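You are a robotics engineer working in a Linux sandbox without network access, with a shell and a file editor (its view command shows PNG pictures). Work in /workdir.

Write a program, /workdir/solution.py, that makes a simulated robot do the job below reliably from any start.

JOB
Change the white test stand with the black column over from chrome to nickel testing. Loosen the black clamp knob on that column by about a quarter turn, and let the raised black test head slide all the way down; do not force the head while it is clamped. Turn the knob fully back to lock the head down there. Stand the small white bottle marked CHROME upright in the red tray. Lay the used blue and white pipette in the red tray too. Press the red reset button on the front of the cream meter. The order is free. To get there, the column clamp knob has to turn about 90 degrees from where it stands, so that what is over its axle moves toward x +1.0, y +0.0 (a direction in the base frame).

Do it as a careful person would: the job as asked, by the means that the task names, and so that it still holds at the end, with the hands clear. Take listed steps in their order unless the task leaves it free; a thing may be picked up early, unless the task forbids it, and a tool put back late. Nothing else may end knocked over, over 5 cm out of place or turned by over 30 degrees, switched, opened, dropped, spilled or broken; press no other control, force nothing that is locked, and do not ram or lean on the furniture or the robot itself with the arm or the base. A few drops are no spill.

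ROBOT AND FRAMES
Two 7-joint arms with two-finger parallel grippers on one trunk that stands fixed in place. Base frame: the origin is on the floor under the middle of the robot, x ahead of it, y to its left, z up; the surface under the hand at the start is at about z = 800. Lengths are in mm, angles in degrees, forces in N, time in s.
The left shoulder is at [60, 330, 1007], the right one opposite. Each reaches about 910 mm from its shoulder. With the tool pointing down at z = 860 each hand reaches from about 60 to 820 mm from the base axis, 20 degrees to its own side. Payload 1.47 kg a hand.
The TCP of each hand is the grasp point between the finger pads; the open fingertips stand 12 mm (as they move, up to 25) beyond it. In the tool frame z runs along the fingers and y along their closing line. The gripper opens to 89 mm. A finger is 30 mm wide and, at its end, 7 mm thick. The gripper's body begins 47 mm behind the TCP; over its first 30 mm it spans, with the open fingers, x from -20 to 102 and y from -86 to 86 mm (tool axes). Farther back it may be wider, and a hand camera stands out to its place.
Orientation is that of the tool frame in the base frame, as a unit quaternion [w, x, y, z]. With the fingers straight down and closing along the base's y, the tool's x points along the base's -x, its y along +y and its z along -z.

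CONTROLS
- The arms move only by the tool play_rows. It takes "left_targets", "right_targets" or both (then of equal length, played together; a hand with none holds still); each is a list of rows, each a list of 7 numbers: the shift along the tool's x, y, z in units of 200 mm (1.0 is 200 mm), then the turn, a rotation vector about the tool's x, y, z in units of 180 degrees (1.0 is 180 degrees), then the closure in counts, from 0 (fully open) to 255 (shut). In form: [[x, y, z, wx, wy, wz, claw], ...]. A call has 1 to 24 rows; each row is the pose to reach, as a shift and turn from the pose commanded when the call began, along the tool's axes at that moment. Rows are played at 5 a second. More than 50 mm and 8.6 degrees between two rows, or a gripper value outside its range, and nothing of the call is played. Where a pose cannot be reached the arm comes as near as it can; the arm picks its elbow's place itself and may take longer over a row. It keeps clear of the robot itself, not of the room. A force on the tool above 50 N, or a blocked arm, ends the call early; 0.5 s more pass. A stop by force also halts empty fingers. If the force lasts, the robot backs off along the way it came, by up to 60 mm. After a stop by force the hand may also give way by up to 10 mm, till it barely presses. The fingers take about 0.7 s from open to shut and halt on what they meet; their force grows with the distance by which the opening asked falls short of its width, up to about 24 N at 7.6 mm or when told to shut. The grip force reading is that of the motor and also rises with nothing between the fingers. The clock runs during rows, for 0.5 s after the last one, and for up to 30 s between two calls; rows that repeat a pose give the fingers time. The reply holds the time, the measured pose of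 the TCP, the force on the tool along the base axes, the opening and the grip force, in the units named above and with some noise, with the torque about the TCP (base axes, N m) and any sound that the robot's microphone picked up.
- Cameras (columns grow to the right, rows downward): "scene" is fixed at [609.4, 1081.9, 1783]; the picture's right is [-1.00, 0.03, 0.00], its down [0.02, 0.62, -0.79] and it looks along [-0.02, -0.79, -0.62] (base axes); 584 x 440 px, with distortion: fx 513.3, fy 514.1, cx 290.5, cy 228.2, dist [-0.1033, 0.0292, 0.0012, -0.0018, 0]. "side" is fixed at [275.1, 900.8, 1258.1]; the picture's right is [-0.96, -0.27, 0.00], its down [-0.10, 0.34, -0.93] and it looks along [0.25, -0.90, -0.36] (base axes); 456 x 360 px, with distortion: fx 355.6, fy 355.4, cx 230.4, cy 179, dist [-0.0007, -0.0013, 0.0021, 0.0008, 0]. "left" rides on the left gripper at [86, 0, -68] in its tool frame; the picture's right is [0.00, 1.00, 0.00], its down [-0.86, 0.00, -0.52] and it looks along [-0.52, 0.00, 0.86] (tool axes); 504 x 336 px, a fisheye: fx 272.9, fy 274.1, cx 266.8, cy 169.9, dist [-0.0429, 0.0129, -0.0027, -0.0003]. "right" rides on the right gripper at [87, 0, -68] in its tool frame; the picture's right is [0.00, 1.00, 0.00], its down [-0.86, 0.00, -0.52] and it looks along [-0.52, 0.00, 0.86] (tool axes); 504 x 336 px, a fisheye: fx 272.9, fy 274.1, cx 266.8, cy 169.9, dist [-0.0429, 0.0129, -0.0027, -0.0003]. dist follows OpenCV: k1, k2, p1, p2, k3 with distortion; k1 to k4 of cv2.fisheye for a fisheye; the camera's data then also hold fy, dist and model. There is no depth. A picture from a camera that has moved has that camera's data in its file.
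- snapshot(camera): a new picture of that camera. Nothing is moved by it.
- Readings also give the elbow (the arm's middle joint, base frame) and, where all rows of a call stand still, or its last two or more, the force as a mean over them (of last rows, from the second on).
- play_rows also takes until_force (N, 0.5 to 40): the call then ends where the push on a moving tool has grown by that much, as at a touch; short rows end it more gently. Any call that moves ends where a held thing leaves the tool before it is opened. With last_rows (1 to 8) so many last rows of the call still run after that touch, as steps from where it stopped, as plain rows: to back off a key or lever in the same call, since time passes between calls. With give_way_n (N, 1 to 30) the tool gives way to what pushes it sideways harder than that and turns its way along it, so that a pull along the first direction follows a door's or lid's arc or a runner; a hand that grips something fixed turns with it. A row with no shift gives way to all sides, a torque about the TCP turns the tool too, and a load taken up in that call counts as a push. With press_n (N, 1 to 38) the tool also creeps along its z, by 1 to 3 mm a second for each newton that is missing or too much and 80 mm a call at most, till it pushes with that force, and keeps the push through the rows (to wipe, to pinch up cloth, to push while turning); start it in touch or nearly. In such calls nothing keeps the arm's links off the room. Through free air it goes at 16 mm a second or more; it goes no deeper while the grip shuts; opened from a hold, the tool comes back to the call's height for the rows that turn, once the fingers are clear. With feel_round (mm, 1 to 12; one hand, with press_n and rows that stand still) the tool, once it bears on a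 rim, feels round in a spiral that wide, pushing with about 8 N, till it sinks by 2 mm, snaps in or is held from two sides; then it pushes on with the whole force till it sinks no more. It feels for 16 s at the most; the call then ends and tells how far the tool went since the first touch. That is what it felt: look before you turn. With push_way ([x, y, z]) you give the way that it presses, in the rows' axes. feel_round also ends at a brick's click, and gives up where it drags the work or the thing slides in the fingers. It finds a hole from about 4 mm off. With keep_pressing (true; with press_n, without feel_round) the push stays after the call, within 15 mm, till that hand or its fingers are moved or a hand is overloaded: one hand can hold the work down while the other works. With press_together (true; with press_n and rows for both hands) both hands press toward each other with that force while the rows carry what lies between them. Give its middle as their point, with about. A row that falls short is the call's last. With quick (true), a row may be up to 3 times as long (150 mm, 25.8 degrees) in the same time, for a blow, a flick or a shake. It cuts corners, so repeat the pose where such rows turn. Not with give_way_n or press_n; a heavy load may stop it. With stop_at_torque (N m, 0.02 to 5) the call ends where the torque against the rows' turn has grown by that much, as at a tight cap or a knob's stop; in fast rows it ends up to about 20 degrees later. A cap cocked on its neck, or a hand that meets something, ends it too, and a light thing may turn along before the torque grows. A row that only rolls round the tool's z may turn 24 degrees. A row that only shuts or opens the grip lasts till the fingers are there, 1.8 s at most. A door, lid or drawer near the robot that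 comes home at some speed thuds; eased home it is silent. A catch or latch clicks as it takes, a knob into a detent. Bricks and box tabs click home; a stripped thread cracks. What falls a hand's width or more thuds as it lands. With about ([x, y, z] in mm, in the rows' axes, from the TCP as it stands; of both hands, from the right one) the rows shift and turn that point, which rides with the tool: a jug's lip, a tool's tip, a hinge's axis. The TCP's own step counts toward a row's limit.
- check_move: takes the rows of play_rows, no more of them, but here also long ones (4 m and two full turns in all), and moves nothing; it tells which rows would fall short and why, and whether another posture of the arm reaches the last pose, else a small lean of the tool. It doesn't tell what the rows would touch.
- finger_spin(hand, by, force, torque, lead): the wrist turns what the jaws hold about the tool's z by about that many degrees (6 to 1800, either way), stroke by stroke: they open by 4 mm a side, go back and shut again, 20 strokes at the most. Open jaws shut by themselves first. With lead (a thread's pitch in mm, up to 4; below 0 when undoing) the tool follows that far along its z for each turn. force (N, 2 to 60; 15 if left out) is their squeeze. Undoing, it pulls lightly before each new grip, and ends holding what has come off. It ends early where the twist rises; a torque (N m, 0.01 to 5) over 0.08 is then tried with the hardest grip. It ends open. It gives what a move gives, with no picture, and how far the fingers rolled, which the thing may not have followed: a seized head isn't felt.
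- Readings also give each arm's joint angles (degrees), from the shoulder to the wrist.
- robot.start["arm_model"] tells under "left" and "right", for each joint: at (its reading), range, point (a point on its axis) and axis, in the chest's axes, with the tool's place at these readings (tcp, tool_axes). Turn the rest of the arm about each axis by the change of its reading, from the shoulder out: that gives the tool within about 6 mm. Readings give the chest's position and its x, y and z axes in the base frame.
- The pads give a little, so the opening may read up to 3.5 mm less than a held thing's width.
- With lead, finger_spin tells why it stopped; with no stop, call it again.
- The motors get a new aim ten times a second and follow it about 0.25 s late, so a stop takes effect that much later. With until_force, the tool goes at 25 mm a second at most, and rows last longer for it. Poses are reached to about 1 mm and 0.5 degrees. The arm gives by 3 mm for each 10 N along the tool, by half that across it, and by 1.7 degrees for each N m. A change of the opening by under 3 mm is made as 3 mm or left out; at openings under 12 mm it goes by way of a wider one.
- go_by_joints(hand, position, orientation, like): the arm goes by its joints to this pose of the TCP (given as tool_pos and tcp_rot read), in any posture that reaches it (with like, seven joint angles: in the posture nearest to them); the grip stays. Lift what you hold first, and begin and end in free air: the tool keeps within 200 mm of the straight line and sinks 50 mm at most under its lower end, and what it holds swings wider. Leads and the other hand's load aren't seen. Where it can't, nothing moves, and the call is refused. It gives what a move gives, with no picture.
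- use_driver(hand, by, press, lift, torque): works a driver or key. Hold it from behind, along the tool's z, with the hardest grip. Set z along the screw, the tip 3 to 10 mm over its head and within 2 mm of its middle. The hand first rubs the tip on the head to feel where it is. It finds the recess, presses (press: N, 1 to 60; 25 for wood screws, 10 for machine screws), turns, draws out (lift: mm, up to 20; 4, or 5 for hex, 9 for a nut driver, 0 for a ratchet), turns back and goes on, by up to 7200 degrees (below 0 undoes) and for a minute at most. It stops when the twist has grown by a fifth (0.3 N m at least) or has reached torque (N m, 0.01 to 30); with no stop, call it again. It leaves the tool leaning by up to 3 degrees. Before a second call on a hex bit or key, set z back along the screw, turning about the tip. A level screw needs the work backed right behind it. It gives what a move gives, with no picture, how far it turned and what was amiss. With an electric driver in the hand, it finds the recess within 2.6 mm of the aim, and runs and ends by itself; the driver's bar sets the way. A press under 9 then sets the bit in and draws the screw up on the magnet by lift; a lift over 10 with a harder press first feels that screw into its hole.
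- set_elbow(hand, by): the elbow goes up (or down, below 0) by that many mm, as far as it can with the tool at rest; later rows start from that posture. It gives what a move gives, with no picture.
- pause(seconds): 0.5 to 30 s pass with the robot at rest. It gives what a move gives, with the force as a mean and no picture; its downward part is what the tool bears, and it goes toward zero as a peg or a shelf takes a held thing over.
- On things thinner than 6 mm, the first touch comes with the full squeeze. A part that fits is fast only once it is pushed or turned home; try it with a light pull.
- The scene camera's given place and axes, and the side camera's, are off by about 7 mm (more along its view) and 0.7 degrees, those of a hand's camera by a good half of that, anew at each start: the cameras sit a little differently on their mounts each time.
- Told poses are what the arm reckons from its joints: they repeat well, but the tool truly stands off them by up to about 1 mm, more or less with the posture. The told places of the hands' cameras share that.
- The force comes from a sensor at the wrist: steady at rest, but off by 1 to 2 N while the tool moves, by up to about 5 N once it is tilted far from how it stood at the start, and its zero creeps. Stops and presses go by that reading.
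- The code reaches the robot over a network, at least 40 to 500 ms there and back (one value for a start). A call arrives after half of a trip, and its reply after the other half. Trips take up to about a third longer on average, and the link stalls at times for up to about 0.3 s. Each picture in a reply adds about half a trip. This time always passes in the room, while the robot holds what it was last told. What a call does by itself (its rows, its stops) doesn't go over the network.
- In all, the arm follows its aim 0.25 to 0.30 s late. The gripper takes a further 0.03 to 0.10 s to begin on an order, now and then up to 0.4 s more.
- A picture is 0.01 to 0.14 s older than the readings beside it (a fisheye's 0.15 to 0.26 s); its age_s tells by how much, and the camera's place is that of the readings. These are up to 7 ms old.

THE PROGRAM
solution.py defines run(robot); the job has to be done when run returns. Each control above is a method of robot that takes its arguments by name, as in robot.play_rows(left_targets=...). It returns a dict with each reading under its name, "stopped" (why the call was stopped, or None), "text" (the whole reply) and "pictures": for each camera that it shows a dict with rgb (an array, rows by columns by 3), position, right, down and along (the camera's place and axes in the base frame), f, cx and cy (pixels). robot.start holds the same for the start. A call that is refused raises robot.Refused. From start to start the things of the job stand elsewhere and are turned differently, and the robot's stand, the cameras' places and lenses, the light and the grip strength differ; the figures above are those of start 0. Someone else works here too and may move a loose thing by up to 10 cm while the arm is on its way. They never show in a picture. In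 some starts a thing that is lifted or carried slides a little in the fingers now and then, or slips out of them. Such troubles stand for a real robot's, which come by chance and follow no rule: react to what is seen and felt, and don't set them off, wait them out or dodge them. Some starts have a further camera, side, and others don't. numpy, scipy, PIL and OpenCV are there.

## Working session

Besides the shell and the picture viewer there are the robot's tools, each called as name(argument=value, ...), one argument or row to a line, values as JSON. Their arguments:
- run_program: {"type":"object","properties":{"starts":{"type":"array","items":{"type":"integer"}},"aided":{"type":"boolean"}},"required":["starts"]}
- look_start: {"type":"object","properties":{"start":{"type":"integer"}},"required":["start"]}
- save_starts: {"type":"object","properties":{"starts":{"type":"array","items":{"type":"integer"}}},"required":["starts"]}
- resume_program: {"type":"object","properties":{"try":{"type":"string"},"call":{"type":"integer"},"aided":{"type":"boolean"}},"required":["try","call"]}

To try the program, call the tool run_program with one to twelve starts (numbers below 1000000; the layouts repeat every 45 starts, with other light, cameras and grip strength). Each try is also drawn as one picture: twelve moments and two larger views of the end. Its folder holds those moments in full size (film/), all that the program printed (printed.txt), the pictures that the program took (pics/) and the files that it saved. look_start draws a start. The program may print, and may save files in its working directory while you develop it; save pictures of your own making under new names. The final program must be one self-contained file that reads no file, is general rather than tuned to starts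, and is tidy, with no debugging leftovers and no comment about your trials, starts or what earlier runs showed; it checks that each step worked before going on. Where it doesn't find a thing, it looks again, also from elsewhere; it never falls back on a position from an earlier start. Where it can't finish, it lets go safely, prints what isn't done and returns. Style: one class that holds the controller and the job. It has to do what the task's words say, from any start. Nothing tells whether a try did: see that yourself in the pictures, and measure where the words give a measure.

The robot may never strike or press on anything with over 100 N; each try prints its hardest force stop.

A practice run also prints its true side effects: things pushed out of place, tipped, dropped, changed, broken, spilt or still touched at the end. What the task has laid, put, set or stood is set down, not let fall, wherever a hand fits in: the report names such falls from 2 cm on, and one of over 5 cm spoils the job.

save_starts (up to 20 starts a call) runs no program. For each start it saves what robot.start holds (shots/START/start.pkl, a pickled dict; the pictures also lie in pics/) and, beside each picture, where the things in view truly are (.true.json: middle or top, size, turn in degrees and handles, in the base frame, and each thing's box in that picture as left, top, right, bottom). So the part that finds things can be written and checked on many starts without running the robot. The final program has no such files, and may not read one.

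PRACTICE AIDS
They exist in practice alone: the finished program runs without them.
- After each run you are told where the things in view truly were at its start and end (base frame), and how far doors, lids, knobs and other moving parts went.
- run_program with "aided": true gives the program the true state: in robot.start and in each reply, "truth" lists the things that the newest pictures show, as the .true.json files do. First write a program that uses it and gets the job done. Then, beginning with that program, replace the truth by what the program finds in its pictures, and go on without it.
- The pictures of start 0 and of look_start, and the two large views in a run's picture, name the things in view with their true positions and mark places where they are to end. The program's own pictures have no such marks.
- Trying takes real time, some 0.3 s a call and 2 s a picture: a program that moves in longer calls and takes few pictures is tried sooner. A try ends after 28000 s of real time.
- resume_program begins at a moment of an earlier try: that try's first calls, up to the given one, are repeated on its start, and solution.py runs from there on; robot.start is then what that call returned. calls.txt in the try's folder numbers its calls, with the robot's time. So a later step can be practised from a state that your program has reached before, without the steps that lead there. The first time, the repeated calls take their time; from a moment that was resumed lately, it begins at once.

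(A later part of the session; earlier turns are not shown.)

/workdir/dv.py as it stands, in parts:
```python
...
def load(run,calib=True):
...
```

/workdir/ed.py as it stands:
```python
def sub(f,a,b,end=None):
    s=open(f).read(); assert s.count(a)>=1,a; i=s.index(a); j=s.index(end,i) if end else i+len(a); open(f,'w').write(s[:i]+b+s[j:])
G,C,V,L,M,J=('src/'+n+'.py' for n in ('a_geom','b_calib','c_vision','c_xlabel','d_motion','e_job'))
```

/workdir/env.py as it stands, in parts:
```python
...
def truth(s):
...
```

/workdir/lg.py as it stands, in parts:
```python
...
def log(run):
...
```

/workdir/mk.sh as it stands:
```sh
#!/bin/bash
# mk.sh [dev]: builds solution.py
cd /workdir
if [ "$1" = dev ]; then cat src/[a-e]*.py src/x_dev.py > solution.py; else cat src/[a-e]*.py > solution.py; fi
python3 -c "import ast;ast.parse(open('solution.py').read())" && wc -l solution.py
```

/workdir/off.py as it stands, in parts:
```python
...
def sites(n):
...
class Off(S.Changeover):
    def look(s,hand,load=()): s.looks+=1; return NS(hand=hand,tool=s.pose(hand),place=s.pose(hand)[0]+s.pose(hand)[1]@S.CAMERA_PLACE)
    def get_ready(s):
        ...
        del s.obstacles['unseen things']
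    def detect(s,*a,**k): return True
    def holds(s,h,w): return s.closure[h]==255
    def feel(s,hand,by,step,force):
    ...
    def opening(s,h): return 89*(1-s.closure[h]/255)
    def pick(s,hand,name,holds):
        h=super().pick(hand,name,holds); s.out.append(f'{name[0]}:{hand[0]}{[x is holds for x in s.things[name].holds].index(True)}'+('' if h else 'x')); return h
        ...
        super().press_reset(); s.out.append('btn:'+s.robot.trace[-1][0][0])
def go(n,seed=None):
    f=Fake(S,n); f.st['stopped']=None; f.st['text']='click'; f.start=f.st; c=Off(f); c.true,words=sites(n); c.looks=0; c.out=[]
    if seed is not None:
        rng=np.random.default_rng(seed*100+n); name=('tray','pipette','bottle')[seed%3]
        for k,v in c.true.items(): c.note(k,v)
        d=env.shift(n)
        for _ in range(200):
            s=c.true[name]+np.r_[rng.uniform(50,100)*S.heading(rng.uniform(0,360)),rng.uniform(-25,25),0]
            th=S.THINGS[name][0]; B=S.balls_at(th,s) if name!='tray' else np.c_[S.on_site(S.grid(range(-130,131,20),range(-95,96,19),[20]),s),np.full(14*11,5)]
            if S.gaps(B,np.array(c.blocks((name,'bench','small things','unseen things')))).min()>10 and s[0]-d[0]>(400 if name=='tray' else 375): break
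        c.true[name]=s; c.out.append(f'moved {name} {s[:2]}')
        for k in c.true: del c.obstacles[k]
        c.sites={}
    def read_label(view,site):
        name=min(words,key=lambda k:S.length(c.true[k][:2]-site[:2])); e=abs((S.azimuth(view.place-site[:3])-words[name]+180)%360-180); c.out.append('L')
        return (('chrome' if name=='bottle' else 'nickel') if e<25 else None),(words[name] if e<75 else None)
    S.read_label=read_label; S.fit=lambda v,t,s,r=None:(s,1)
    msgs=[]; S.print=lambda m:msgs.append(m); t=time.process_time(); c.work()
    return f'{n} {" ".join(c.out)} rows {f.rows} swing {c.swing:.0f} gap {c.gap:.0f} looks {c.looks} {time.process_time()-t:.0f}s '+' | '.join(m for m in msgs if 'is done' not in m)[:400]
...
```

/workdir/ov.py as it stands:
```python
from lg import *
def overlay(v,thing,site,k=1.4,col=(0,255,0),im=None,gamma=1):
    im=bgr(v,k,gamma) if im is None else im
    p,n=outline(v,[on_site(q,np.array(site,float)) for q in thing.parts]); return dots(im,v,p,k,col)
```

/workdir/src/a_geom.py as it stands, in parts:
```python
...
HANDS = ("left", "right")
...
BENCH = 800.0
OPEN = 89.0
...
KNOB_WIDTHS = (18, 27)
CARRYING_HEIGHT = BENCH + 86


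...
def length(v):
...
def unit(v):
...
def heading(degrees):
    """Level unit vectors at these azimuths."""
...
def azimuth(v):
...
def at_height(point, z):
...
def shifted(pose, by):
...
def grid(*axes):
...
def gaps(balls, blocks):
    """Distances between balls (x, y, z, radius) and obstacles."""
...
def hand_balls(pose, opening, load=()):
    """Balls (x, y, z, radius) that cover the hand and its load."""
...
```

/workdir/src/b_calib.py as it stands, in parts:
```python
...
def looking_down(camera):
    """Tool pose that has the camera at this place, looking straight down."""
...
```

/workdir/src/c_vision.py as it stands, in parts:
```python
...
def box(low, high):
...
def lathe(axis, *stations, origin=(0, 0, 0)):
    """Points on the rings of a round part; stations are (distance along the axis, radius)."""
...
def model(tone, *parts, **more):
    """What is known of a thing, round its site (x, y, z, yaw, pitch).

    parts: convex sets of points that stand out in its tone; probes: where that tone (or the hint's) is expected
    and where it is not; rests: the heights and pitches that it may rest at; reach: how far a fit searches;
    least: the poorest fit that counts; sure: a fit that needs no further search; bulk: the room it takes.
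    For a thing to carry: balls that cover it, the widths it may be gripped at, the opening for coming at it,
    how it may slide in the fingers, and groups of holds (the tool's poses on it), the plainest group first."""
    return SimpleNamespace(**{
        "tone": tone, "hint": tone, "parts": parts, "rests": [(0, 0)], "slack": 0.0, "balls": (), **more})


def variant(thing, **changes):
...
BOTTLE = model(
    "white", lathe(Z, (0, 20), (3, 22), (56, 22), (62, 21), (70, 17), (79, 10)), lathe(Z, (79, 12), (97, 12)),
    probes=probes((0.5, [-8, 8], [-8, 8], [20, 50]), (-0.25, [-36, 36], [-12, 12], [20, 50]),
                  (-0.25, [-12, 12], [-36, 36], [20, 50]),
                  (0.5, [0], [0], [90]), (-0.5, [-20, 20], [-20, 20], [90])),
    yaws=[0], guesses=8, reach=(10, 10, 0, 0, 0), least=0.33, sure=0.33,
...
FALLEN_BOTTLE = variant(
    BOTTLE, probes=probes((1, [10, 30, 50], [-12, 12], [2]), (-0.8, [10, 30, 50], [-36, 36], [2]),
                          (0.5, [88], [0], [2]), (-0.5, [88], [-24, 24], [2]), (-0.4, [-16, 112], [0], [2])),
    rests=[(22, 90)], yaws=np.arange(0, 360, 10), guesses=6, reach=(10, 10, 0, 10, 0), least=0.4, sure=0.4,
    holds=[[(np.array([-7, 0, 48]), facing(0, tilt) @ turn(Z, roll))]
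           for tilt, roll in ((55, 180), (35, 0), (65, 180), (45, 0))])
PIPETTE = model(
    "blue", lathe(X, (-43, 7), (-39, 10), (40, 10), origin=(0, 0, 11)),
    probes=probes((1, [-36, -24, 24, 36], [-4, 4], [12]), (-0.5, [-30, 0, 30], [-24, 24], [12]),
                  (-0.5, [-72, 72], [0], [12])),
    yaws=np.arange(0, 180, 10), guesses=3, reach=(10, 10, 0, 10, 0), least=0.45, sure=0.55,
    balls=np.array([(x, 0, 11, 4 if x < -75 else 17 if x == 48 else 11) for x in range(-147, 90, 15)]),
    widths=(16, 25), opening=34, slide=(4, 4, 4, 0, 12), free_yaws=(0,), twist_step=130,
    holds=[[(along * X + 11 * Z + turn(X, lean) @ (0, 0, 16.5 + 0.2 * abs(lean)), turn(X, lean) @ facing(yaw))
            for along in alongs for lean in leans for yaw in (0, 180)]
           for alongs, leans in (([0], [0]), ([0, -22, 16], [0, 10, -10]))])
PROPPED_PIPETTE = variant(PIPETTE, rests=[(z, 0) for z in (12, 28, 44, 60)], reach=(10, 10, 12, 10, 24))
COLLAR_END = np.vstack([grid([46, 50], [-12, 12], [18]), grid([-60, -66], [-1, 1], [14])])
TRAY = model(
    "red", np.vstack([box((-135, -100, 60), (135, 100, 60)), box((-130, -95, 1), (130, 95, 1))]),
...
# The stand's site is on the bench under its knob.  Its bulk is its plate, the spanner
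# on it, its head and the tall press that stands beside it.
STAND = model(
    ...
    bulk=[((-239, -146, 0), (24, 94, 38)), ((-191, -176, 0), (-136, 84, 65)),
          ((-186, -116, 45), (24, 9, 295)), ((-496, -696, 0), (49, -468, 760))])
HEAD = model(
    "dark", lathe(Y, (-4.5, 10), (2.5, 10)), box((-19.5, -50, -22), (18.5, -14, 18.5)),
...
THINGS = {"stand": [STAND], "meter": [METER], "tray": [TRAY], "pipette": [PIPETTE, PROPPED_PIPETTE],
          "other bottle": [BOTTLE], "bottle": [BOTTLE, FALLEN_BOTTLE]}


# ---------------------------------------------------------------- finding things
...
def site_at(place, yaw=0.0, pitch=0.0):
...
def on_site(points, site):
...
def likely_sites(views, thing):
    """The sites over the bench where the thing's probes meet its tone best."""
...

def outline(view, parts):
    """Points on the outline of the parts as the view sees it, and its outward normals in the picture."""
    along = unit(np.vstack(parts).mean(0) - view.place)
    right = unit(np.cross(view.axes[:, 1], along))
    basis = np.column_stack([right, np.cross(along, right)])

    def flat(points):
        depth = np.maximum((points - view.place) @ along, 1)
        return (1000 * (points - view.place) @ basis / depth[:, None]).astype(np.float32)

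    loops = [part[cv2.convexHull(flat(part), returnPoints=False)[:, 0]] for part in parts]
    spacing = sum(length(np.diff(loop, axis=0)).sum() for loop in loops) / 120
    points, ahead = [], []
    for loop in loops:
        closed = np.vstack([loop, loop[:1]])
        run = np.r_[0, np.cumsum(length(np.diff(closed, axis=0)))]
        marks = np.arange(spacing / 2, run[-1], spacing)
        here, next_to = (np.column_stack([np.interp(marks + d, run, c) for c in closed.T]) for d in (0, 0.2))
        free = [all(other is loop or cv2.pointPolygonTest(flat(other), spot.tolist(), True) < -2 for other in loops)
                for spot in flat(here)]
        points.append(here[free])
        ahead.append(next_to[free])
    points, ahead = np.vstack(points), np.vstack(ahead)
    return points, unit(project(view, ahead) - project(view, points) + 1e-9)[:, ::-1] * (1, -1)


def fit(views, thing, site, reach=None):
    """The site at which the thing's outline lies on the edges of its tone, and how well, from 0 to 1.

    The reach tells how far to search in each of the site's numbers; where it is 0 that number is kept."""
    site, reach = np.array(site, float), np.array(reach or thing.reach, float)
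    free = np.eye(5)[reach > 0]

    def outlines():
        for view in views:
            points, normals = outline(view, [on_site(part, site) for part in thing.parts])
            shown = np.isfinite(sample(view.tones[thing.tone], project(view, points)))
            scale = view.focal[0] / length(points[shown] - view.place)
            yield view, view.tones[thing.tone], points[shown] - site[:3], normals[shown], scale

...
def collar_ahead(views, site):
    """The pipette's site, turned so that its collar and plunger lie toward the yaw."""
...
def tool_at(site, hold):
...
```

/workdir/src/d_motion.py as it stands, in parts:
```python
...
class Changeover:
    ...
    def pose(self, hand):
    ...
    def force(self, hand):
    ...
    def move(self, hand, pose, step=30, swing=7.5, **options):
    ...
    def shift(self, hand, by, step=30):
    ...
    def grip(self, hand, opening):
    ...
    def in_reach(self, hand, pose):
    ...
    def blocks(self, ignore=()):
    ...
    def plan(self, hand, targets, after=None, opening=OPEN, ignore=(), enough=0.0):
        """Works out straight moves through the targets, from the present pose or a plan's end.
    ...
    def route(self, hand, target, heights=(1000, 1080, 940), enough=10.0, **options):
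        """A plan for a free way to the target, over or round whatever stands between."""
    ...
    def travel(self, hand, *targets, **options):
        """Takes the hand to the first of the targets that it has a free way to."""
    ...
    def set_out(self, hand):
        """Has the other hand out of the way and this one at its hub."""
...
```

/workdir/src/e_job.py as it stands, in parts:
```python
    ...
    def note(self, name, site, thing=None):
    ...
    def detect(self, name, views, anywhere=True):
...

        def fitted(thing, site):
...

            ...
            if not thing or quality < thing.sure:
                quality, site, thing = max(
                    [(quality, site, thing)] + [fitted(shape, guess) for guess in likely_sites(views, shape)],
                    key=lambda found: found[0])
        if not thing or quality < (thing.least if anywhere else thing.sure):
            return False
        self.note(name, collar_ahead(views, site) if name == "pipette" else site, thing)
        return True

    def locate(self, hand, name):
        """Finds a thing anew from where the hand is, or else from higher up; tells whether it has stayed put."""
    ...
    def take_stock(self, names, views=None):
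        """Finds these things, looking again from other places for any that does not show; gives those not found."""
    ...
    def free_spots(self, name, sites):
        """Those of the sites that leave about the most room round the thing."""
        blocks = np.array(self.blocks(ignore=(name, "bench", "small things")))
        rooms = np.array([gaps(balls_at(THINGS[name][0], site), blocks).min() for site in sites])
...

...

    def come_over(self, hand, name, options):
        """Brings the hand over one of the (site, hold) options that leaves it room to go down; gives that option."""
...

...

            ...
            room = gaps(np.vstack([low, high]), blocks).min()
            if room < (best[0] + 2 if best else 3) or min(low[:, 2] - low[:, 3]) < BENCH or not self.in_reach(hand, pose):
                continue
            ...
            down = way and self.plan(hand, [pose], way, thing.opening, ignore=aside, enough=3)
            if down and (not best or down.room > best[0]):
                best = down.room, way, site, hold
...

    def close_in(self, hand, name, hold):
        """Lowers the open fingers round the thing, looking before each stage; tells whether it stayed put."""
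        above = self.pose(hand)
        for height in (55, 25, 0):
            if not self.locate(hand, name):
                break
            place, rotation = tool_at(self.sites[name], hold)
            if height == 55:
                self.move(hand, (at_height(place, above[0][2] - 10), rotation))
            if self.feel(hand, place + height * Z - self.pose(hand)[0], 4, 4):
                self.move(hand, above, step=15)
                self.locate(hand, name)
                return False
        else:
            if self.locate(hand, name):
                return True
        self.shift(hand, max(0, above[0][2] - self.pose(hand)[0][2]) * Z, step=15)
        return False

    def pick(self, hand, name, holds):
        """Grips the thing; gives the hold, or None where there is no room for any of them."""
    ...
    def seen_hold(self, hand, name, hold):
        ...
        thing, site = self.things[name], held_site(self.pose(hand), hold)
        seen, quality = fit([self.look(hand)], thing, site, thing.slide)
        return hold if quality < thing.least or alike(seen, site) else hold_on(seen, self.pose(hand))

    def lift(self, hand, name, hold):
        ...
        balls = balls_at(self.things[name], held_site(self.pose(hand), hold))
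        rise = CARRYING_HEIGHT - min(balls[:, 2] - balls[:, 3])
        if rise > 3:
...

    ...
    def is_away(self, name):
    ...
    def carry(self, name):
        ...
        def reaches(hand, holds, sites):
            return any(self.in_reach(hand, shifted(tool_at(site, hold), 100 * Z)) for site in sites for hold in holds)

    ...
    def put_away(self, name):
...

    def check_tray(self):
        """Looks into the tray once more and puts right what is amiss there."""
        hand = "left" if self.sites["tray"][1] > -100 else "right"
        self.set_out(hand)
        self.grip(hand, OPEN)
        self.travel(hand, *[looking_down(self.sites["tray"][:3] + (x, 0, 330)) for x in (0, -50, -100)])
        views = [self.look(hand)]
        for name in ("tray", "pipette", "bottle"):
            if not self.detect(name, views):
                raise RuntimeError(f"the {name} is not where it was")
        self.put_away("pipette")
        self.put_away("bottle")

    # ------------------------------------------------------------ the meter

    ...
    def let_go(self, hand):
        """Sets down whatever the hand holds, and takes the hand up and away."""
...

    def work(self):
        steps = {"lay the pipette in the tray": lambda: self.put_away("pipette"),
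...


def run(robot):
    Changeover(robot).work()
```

View /workdir/v/a.png

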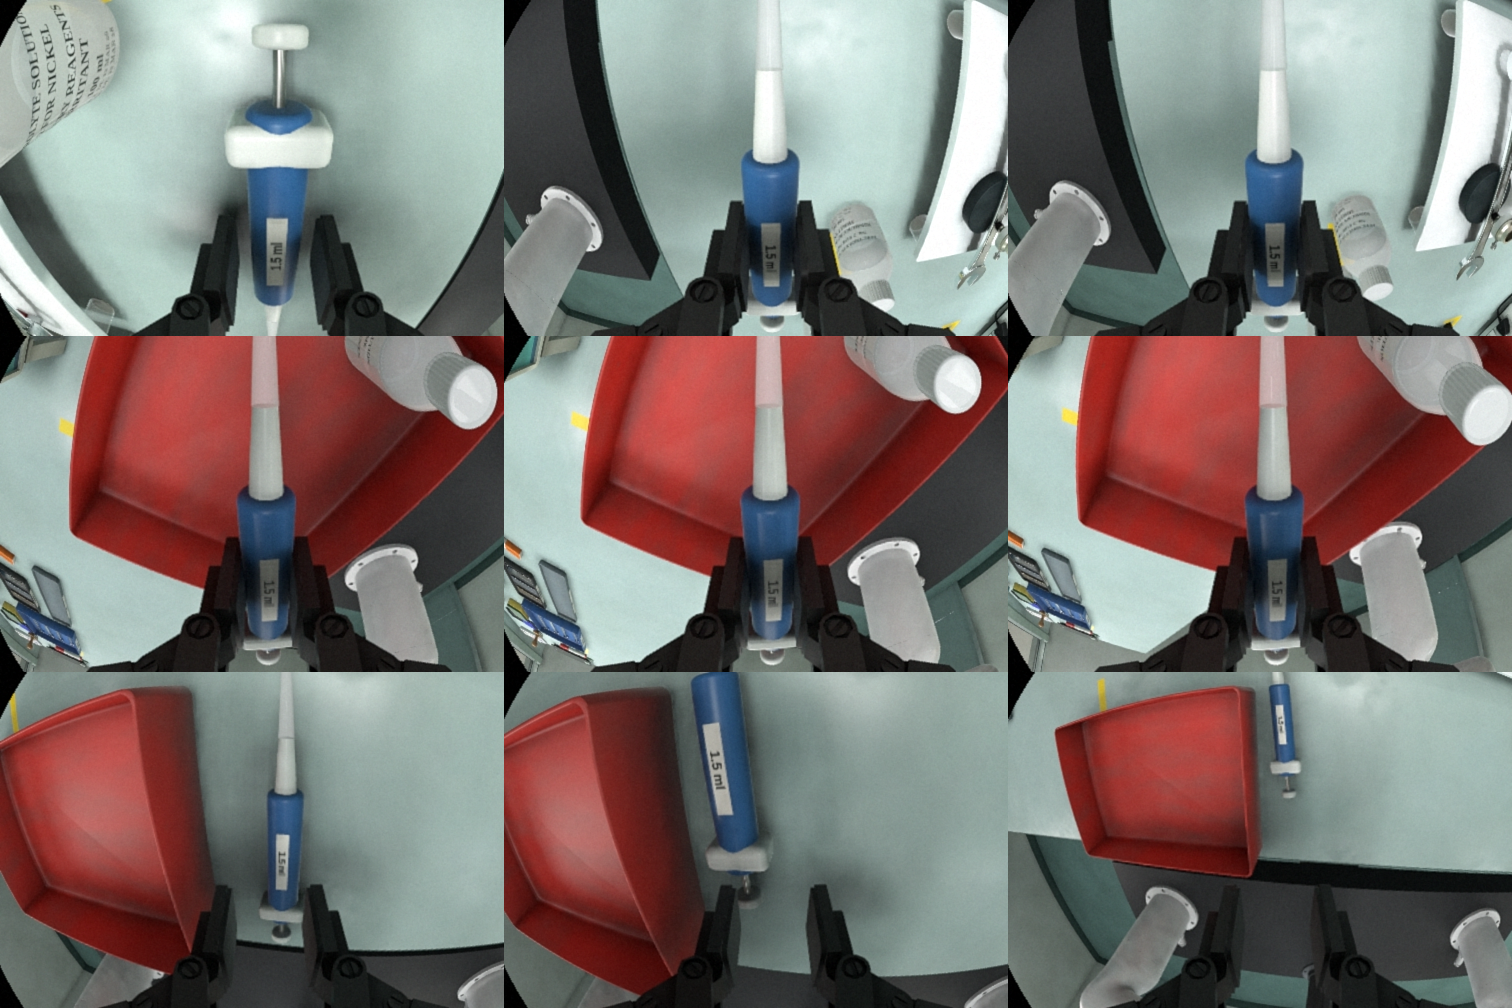

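```bash
cd /workdir && export OMP_NUM_THREADS=1 OPENBLAS_NUM_THREADS=1 && grep -h 'BOTTLE.*SLIDE' runs/016*/events.txt | sed 's/  */ /g'; python3 - <<'E'
from ed import *
sub(V,"def outline(view, parts):",'''def outline(view, parts, hiders=()):
    """Points on the outline of the parts as the view sees it, and its outward normals in the picture."""
    along = unit(np.vstack(parts).mean(0) - view.place)
    right = unit(np.cross(view.axes[:, 1], along))
    basis = np.column_stack([right, np.cross(along, right)])

    def flat(points):
        depth = np.maximum((points - view.place) @ along, 1)
        return (1000 * (points - view.place) @ basis / depth[:, None]).astype(np.float32)

    def rim(part):
        return part[cv2.convexHull(flat(part), returnPoints=False)[:, 0]]

    def outside(loop, points):
        return np.array([cv2.pointPolygonTest(flat(loop), spot.tolist(), True) < -2 for spot in flat(points)], bool)

    loops = [rim(part) for part in parts]
    spacing = sum(length(np.diff(loop, axis=0)).sum() for loop in loops) / 120
    points, ahead = [], []
    for loop in loops:
        closed = np.vstack([loop, loop[:1]])
        run = np.r_[0, np.cumsum(length(np.diff(closed, axis=0)))]
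        marks = np.arange(spacing / 2, run[-1], spacing)
        here, next_to = (np.column_stack([np.interp(marks + d, run, c) for c in closed.T]) for d in (0, 0.2))
        free = np.ones(len(here), bool)
        for other in loops:
            free &= other is loop or outside(other, here)
        for hider in hiders:
            free &= outside(rim(hider), here) | (length(here - view.place) < length(hider.mean(0) - view.place))
        points.append(here[free])
        ahead.append(next_to[free])
''',end="    points, ahead = np.vstack(points)")
sub(V,"outline(view, [on_site(part, site) for part in thing.parts])","outline(view, *([on_site(part, site) for part in parts]\n                                              for parts in (thing.parts, thing.hiders)))")
sub(V,'"parts": parts, "rests"','"parts": parts, "hiders": (), "rests"')
sub(V,"""origin=(0, 0, 11)),
    probes=""","""origin=(0, 0, 11)),
    hiders=(box((41, -17, 1), (55, 17, 22)), lathe(X, (-70, 6), (-44, 7), origin=(0, 0, 11))),
    probes=""")
sub(V,"COLLAR_END = np.vstack(","COLLAR_END = np.vstack([grid(range(36, 63, 3), [-14, 14], [18]), grid(range(-72, -59, 4), [-1, 1], [14])])\n",end="TRAY = model(")
E
cat > t2.py <<'E'
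from ov import *
import sys
rng=np.random.default_rng(0)
def tp(s):
    p=env.truth(s%45)['pipette']; return site_at(at_height(p['centre'],800)+46.5*heading(p['yaw']),p['yaw'])
for s,idx in [(57,[9,10,12,13,14,15,40,53,54,55,56]),(59,[9,10]),(47,[9]),(48,[9]),(49,[9]),(50,[9]),(51,[9]),(53,[9]),(54,[9]),(55,[9])]:
    V=log(s); t=tp(s); o=[]
    for W in [V[:9]]+[[V[i]] for i in idx]:
        E=[];Q=[]
        for d in (-7,0,7):
            f,q=fit(W,PIPETTE,t+np.r_[d*heading(t[3])+2*heading(t[3]+90),1,0]); E.append((f-t)[:3]@heading(t[3])); Q.append(q)
        q2=fit(W,variant(PIPETTE,slack=1.5),t)[1]
        ok=sum(collar_ahead(W,t+np.r_[d*heading(t[3]),0,0])[3]==t[3] for d in (-12,-6,0,6,12))
        o.append('z%.0f %s %.2f/%.2f c%d'%(W[0].tool[0][2] if len(W)==1 else 0,np.round(E),min(Q),q2,ok))
    print(s,' | '.join(o))
E
python3 t2.py
```

```text
 fit BOTTLE n1 [ 300.2 -325.4 888.1 0.1 -0. ] q0.59 SLIDE [ 1.2 -0. 2.2 0. 0. ]
 fit BOTTLE n1 [333.7 110.5 887.6 59.7 0.1] q0.80 SLIDE [-0.3 -0.3 -0. 0. 0. ]
 fit BOTTLE n1 [ 551.5 -438.4 883.2 0.4 -0.1] q0.43 SLIDE [-1.6 0.3 -3. 0. 0. ]
 fit BOTTLE n1 [334.9 159.8 889.8 79.8 -0.2] q0.84 SLIDE [-0.2 0. 0.4 0. 0. ]
57 z0 [-0. -0. -0.] 0.73/0.73 c5 | z914 [1. 1. 1.] 0.78/0.88 c5 | z882 [0. 0. 0.] 0.77/0.91 c5 | z883 [-0. -0. -0.] 0.75/0.90 c5 | z852 [0. 0. 0.] 0.69/0.88 c5 | z827 [ 0.  8. 19.] 0.41/0.81 c5 | z1020 [1. 1. 1.] 0.79/0.79 c5 | z1027 [6. 5. 6.] 0.60/0.61 c0 | z913 [-0. -0. -0.] 0.78/0.89 c4 | z882 [-0. -0. -0.] 0.77/0.91 c5 | z853 [0. 0. 0.] 0.68/0.89 c4 | z828 [-0. -0. -0.] 0.59/0.87 c5
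59 z0 [2. 2. 2.] 0.67/0.67 c5 | z915 [1. 1. 1.] 0.78/0.88 c5 | z884 [1. 1. 1.] 0.77/0.87 c5
47 z0 [0. 0. 0.] 0.69/0.69 c5 | z915 [-0. -0. -0.] 0.76/0.87 c5
48 z0 [1. 1. 1.] 0.73/0.73 c5 | z915 [1. 1. 1.] 0.77/0.87 c5
49 z0 [2. 2. 2.] 0.76/0.76 c5 | z915 [0. 0. 0.] 0.78/0.89 c4
50 z0 [4. 4. 4.] 0.68/0.68 c5 | z915 [0. 0. 0.] 0.70/0.84 c5
51 z0 [2. 2. 2.] 0.72/0.72 c5 | z915 [-0. -0. -0.] 0.78/0.88 c5
53 z0 [2. 2. 2.] 0.73/0.73 c5 | z914 [1. 1. 1.] 0.76/0.87 c4
54 z0 [-1. -1. -1.] 0.75/0.75 c5 | z916 [0. 0. 0.] 0.76/0.88 c5
55 z0 [0. 0. 0.] 0.76/0.76 c5 | z915 [0. 0. 0.] 0.79/0.88 c5
```

```bash
cd /workdir && export OMP_NUM_THREADS=1 OPENBLAS_NUM_THREADS=1 && for s in 57 59; do grep -A9 'feel r 17.*k9\|feel r 17.*k8' runs/016_start$s/events.txt | cut -c20-95; done; python3 - <<'E'
from ed import *
sub(V,"least=0.45, sure=0.55,","least=0.45, sure=0.62, slack=1.5,")
sub(V,"widths=(16, 25), opening=34, slide=(4, 4, 4, 0, 12),","widths=(16, 25), opening=30, slide=None,")
sub(V,"for alongs, leans in (([0], [0]), ([0, -22, 16], [0, 10, -10]))])","for alongs, leans in [([0], [0])] + [([0, -22, 16], {lean, -lean}) for lean in (0, 10, 18, 26)]])")
sub(V,"{lean, -lean})","sorted({lean, -lean}))")
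sub(V,"""# on it, its head and the tall press that stands beside it.""","""# on it, its head, and the beakers and the tall press that stand beside it.""")
sub(V,"((-186, -116, 45), (24, 9, 295)), ((-496","((-186, -116, 45), (24, 9, 295)),\n          ((-346, -303, 0), (-281, -181, 63)), ((-496")
sub(J,"""        self.note(name, collar_ahead(views, site) if name == "pipette" else site, thing)
""","""        self.note(name, site, thing)
""")
sub(J,"""                quality, site, thing = max(
                    [(quality, site, thing)] + [fitted(shape, guess) for guess in likely_sites(views, shape)],
                    key=lambda found: found[0])
""","""                best = max((fitted(shape, guess) for guess in likely_sites(views, shape)), key=lambda found: found[0])
                if name == "pipette":
                    best = fitted(shape, collar_ahead(views, best[1]))
                if best[0] > quality:
                    quality, site, thing = best
""")
sub(J,"    def close_in(self, hand, name, hold):",'''    def close_in(self, hand, name, hold):
        """Lowers the open fingers round the thing, looking before and after each stage; tells whether they are there."""
        thing, level = self.things[name], self.pose(hand)[0][2]
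        for height in (55, 25, 0):
            if not self.locate(hand, name):
                break
            place, rotation = tool_at(self.sites[name], hold)
            if height == 55:
                self.move(hand, (at_height(place, level - 10), rotation))
            if self.feel(hand, place + height * Z - self.pose(hand)[0], 4, 4) and self.pose(hand)[0][2] > place[2] + 4:
                break
        else:
            if fit([self.look(hand)], thing, self.sites[name], np.minimum(thing.reach, 2))[1] > thing.least:
                return True
        if self.pose(hand)[0][2] < level - 5:
            self.shift(hand, (level - self.pose(hand)[0][2]) * Z, step=15)
            self.locate(hand, name)
        return False

''',end="    def pick(")
sub(V,"np.array(reach or thing.reach, float)","np.array(thing.reach if reach is None else reach, float)")
sub(J,"min(low[:, 2] - low[:, 3]) < BENCH or not self.in_reach(hand, pose):","min(low[:, 2] - low[:, 3]) < BENCH - 2 or not self.in_reach(hand, pose):")
sub(J,"""        seen, quality = fit([self.look(hand)], thing, site, thing.slide)
""","""        seen, quality = fit([self.look(hand)], thing, site, thing.slide) if thing.slide else (site, 0)
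""")
sub(J,"    def check_tray(self):",'''    def check_tray(self):
        """Looks into the tray once more, to see the pipette lie and the bottle stand there."""
        hand = "left" if self.sites["tray"][1] > -100 else "right"
        self.set_out(hand)
        self.grip(hand, OPEN)
        self.travel(hand, *[looking_down(self.sites["tray"][:3] + (x, 0, 330)) for x in (0, -50, -100)])
        views = [self.look(hand)]
        return self.detect("tray", views) and all(
            self.detect(name, views, anywhere=False) and self.is_away(name) for name in ("pipette", "bottle"))

''',end="    # ------------------------------------------------------------ the meter")
sub(J,"    def work(self):",'''    def attempt(self, step, action):
        """Tries a step up to three times, taking stock after each mishap; tells whether it is done."""
        for _ in range(3):
            try:
                action()
                return True
            except (RuntimeError, self.robot.Refused) as trouble:
                print(f"Could not {step} yet: {trouble}")
                for hand in HANDS:
                    self.let_go(hand)
                self.take_stock(LOOSE_THINGS)
        return False

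    def work(self):
        carrying = {"lay the pipette in the tray": lambda: self.put_away("pipette"),
                    "stand the chrome bottle in the tray": lambda: self.put_away("bottle")}
        steps = {**carrying, "press the reset button": self.press_reset,
                 "lower the test head and lock it": self.change_head}
        try:
            self.get_ready()
            for _ in range(3):
                for step, action in list(steps.items()):
                    if self.attempt(step, action):
                        del steps[step]
                if not steps.keys() & carrying.keys() and not self.check_tray():
                    steps.update(carrying)
                    self.take_stock(LOOSE_THINGS)
                if not steps:
                    break
            for hand in HANDS:
                self.let_go(hand)
        except (RuntimeError, self.robot.Refused) as trouble:
            print(f"Giving up: {trouble}")
        print("Not done: " + "; ".join(steps) if steps else "The changeover is done.")


''',end="def run(robot)")
sub(V,'"bottle": [BOTTLE, FALLEN_BOTTLE]}\n','"bottle": [BOTTLE, FALLEN_BOTTLE]}\nLOOSE_THINGS = ["tray", "pipette", "other bottle", "bottle"]\n')
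sub('off.py',"def go(n,seed=None):","def go(n,seed=None,force=None):")
sub('off.py',"    def read_label(view,site):","    if force: c.true.update(force(c))\n    def read_label(view,site):")
sub('off.py',"    def detect(s,*a,**k): return True","    def detect(s,*a,**k): return True\n    def take_stock(s,*a,**k): return []")
E
./mk.sh dev; cat > t3.py <<'E'
from off import *
print(go(14,None,lambda c:{'pipette':np.array([424.9,76.1,800,184.3,0])}))
print(go(14))
E
python3 t3.py; python3 off.py 1 | sed 's/rows.*looks//' | grep 'x \|Could\|>' | cut -c1-200
```

```text
 feel r 17 [ 743.9 -163.1  935.2] F [-0.5  0.7 -3.8] w 22.3 k90 M0.07  
 feel r 22 [ 743.9 -163.2  920.2] F [ 0.6  0.7 -0.5] w 22.3 k90 M0.05 stoppe
 follow r 1 [ 743.9 -163.2  919.9] F [0.1 0.5 0.9] w 22.3 k90 M0.04  
 turn_knob r 22 [ 740.8 -162.9  914.8] F [0.3 0.8 0.4] w 22.3 k90 M0.01  
 grip r 1 [ 741.1 -163.   913.6] F [0.3 0.6 0.3] w 40.0 k55 M0.02  
 follow r 7 [ 744.2 -164.3  920.2] F [0.4 0.5 0.3] w 40.0 k55 M0.06  
 grip r 1 [ 743.9 -164.3  919.9] F [-0.4  0.5  0.4] w 22.9 k55 M0.08  
 turn_knob r 22 [ 741.  -164.2  914.8] F [0.  0.5 0.3] w 22.9 k55 M0.04  
 grip r 1 [ 741.1 -164.1  916.3] F [0.2 0.6 0.2] w 40.0 k20 M0.00  
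 follow r 8 [ 744.  -162.9  919.3] F [0.2 0.3 0.5] w 40.0 k20 M0.05  
 feel r 17 [ 744.4 -114.5  932.9] F [ 1.1  2.1 -3.7] w 22.3 k90 M0.05  
 feel r 22 [ 744.4 -114.2  919.3] F [-0.5  1.  -0.7] w 22.3 k90 M0.04 stoppe
 follow r 1 [ 744.5 -114.2  919. ] F [1.3 1.8 0.8] w 22.3 k90 M0.03  
 turn_knob r 22 [ 741.5 -114.5  913.4] F [0.2 0.5 2.7] w 22.3 k90 M0.03  
 grip r 1 [ 742.  -114.6  912.9] F [ 0.7 -1.1 -0.1] w 40.0 k55 M0.02  
 follow r 8 [ 744.5 -115.1  919.6] F [ 0.6 -0.7 -0.1] w 40.0 k55 M0.06  
 grip r 1 [ 744.3 -115.2  919.5] F [ 0.  -0.7 -0.2] w 22.8 k55 M0.04  
 turn_knob r 22 [ 741.3 -115.3  913.9] F [-0.2 -3.  -0.1] w 22.8 k55 M0.07  
 grip r 1 [ 741.6 -114.8  914.8] F [ 0.8 -1.  -0.2] w 40.0 k20 M0.01  
 follow r 7 [ 744.7 -114.7  920.1] F [ 0.8 -0.5 -0.2] w 40.0 k20 M0.07  
1393 solution.py
14 p:l0x p:r0x p:l1x p:r1x p:l2x p:r2x p:l3  L b:r0  btn:r rows 1116 swing 13 gap 16 looks 25 2s 
14 p:l0x p:r0x p:l1x p:r1x p:l2  L b:r0  btn:r rows 1046 swing 13 gap 16 looks 25 3s 
11 moved pipette [ 385. -226.] p:l0x p:r0x p:l1  L b:r0  btn:r  25 2s 
35 moved pipette [295.  73.] p:l0  L b:r0x b:r1x b:r2  btn:r  25 3s 
```

```bash
cd /workdir && export OMP_NUM_THREADS=1 OPENBLAS_NUM_THREADS=1 && python3 - <<'E'
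from ed import *
sub(J,"    def come_over(self, hand, name, options):",'''    def room_for(self, hand, name, site, hold):
        """The room that the hand has on its way down to this hold; none where it does not reach."""
        pose = tool_at(site, hold)
        low, high = (hand_balls(shifted(pose, rise * Z), self.things[name].opening) for rise in (0, LIFT))
        if min(low[:, 2] - low[:, 3]) < BENCH - 2 or not self.in_reach(hand, shifted(pose, LIFT * Z)):
            return 0.0
        return gaps(np.vstack([low, high]), np.array(self.blocks((name, *UNDERFOOT)))).min()

    def come_over(self, hand, name, options):
        """Brings the hand over one of the (site, hold) options that leaves it room to go down; gives that option."""
        thing, shoulder, best = self.things[name], self.arms[hand].points[1], None
        level = self.pose(hand)[0][2]
        carrying = {"ignore": (name,), "heights": level + np.array([0, 60, 140])} if len(self.load[hand]) else {}

        def twist(option):
            """How far the wrist would be from the middle of its turning range, in rough steps."""
            place, rotation = tool_at(*option)
            return abs((azimuth(rotation[:, 0]) - azimuth(place - shoulder) + 180) % 360 - 180) // thing.twist_step

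        for site, hold in sorted(options, key=twist):
            if self.room_for(hand, name, site, hold) < (best[0] + 2 if best else 3):
                continue
            pose = tool_at(site, hold)
            way = self.route(hand, shifted(pose, LIFT * Z), opening=thing.opening, **carrying)
            down = way and self.plan(hand, [pose], way, thing.opening, ignore=(name, *UNDERFOOT), enough=3)
''',end="            if down and (not best")
sub(J,"""            return any(self.in_reach(hand, shifted(tool_at(site, hold), 100 * Z)) for site in sites for hold in holds)""","""            return any(self.room_for(hand, name, site, hold) > 3 for site in sites for hold in holds)""")
sub(J,"""ignore=(name, "bench", "small things")))""","""ignore=(name, *UNDERFOOT)))""")
sub(J,"rise = CARRYING_HEIGHT - min","rise = BENCH + LIFT - min")
sub(G,"CARRYING_HEIGHT = BENCH + 86\n","LIFT = 86.0\nUNDERFOOT = (\"bench\", \"small things\")\n")
E
./mk.sh dev; python3 t3.py; python3 off.py - | sed 's/rows.*looks//' | grep 'x \|Could\|>\|[1-4] ' | grep 'x \|Could\|>\|:[lr][1-4]' | cut -c1-200| paste -sd'|'
```

```text
1397 solution.py
14 p:l3  L b:r0  btn:r rows 942 swing 13 gap 16 looks 25 2s 
14 p:l2  L b:r0  btn:r rows 928 swing 13 gap 16 looks 25 2s 
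4 p:l0  L b:r3  btn:r  25 3s |6 p:l0  L b:r2  btn:r  25 2s |7 p:l0  L L b:r2  btn:r  26 2s |8 p:l0  L b:r2  btn:r  25 2s |14 p:l2  L b:r0  btn:r  25 2s |18 p:l0  L b:r1  btn:r  25 2s |23 p:l0  L b:r1  btn:r  25 2s |24 p:l0  L L b:l1  btn:r  26 2s |30 p:l0  L L b:l1  btn:r  26 2s |33 p:l0  L b:r1  btn:r  25 2s |35 p:l0  L b:r2  btn:r  25 3s |37 p:l0  L b:l1  btn:r  25 2s |41 p:l0  L b:r1  btn:r  25 2s |42 p:l0  L L b:l1  btn:r  26 3s |43 p:l0  L b:r1  btn:r  25 2s 
```

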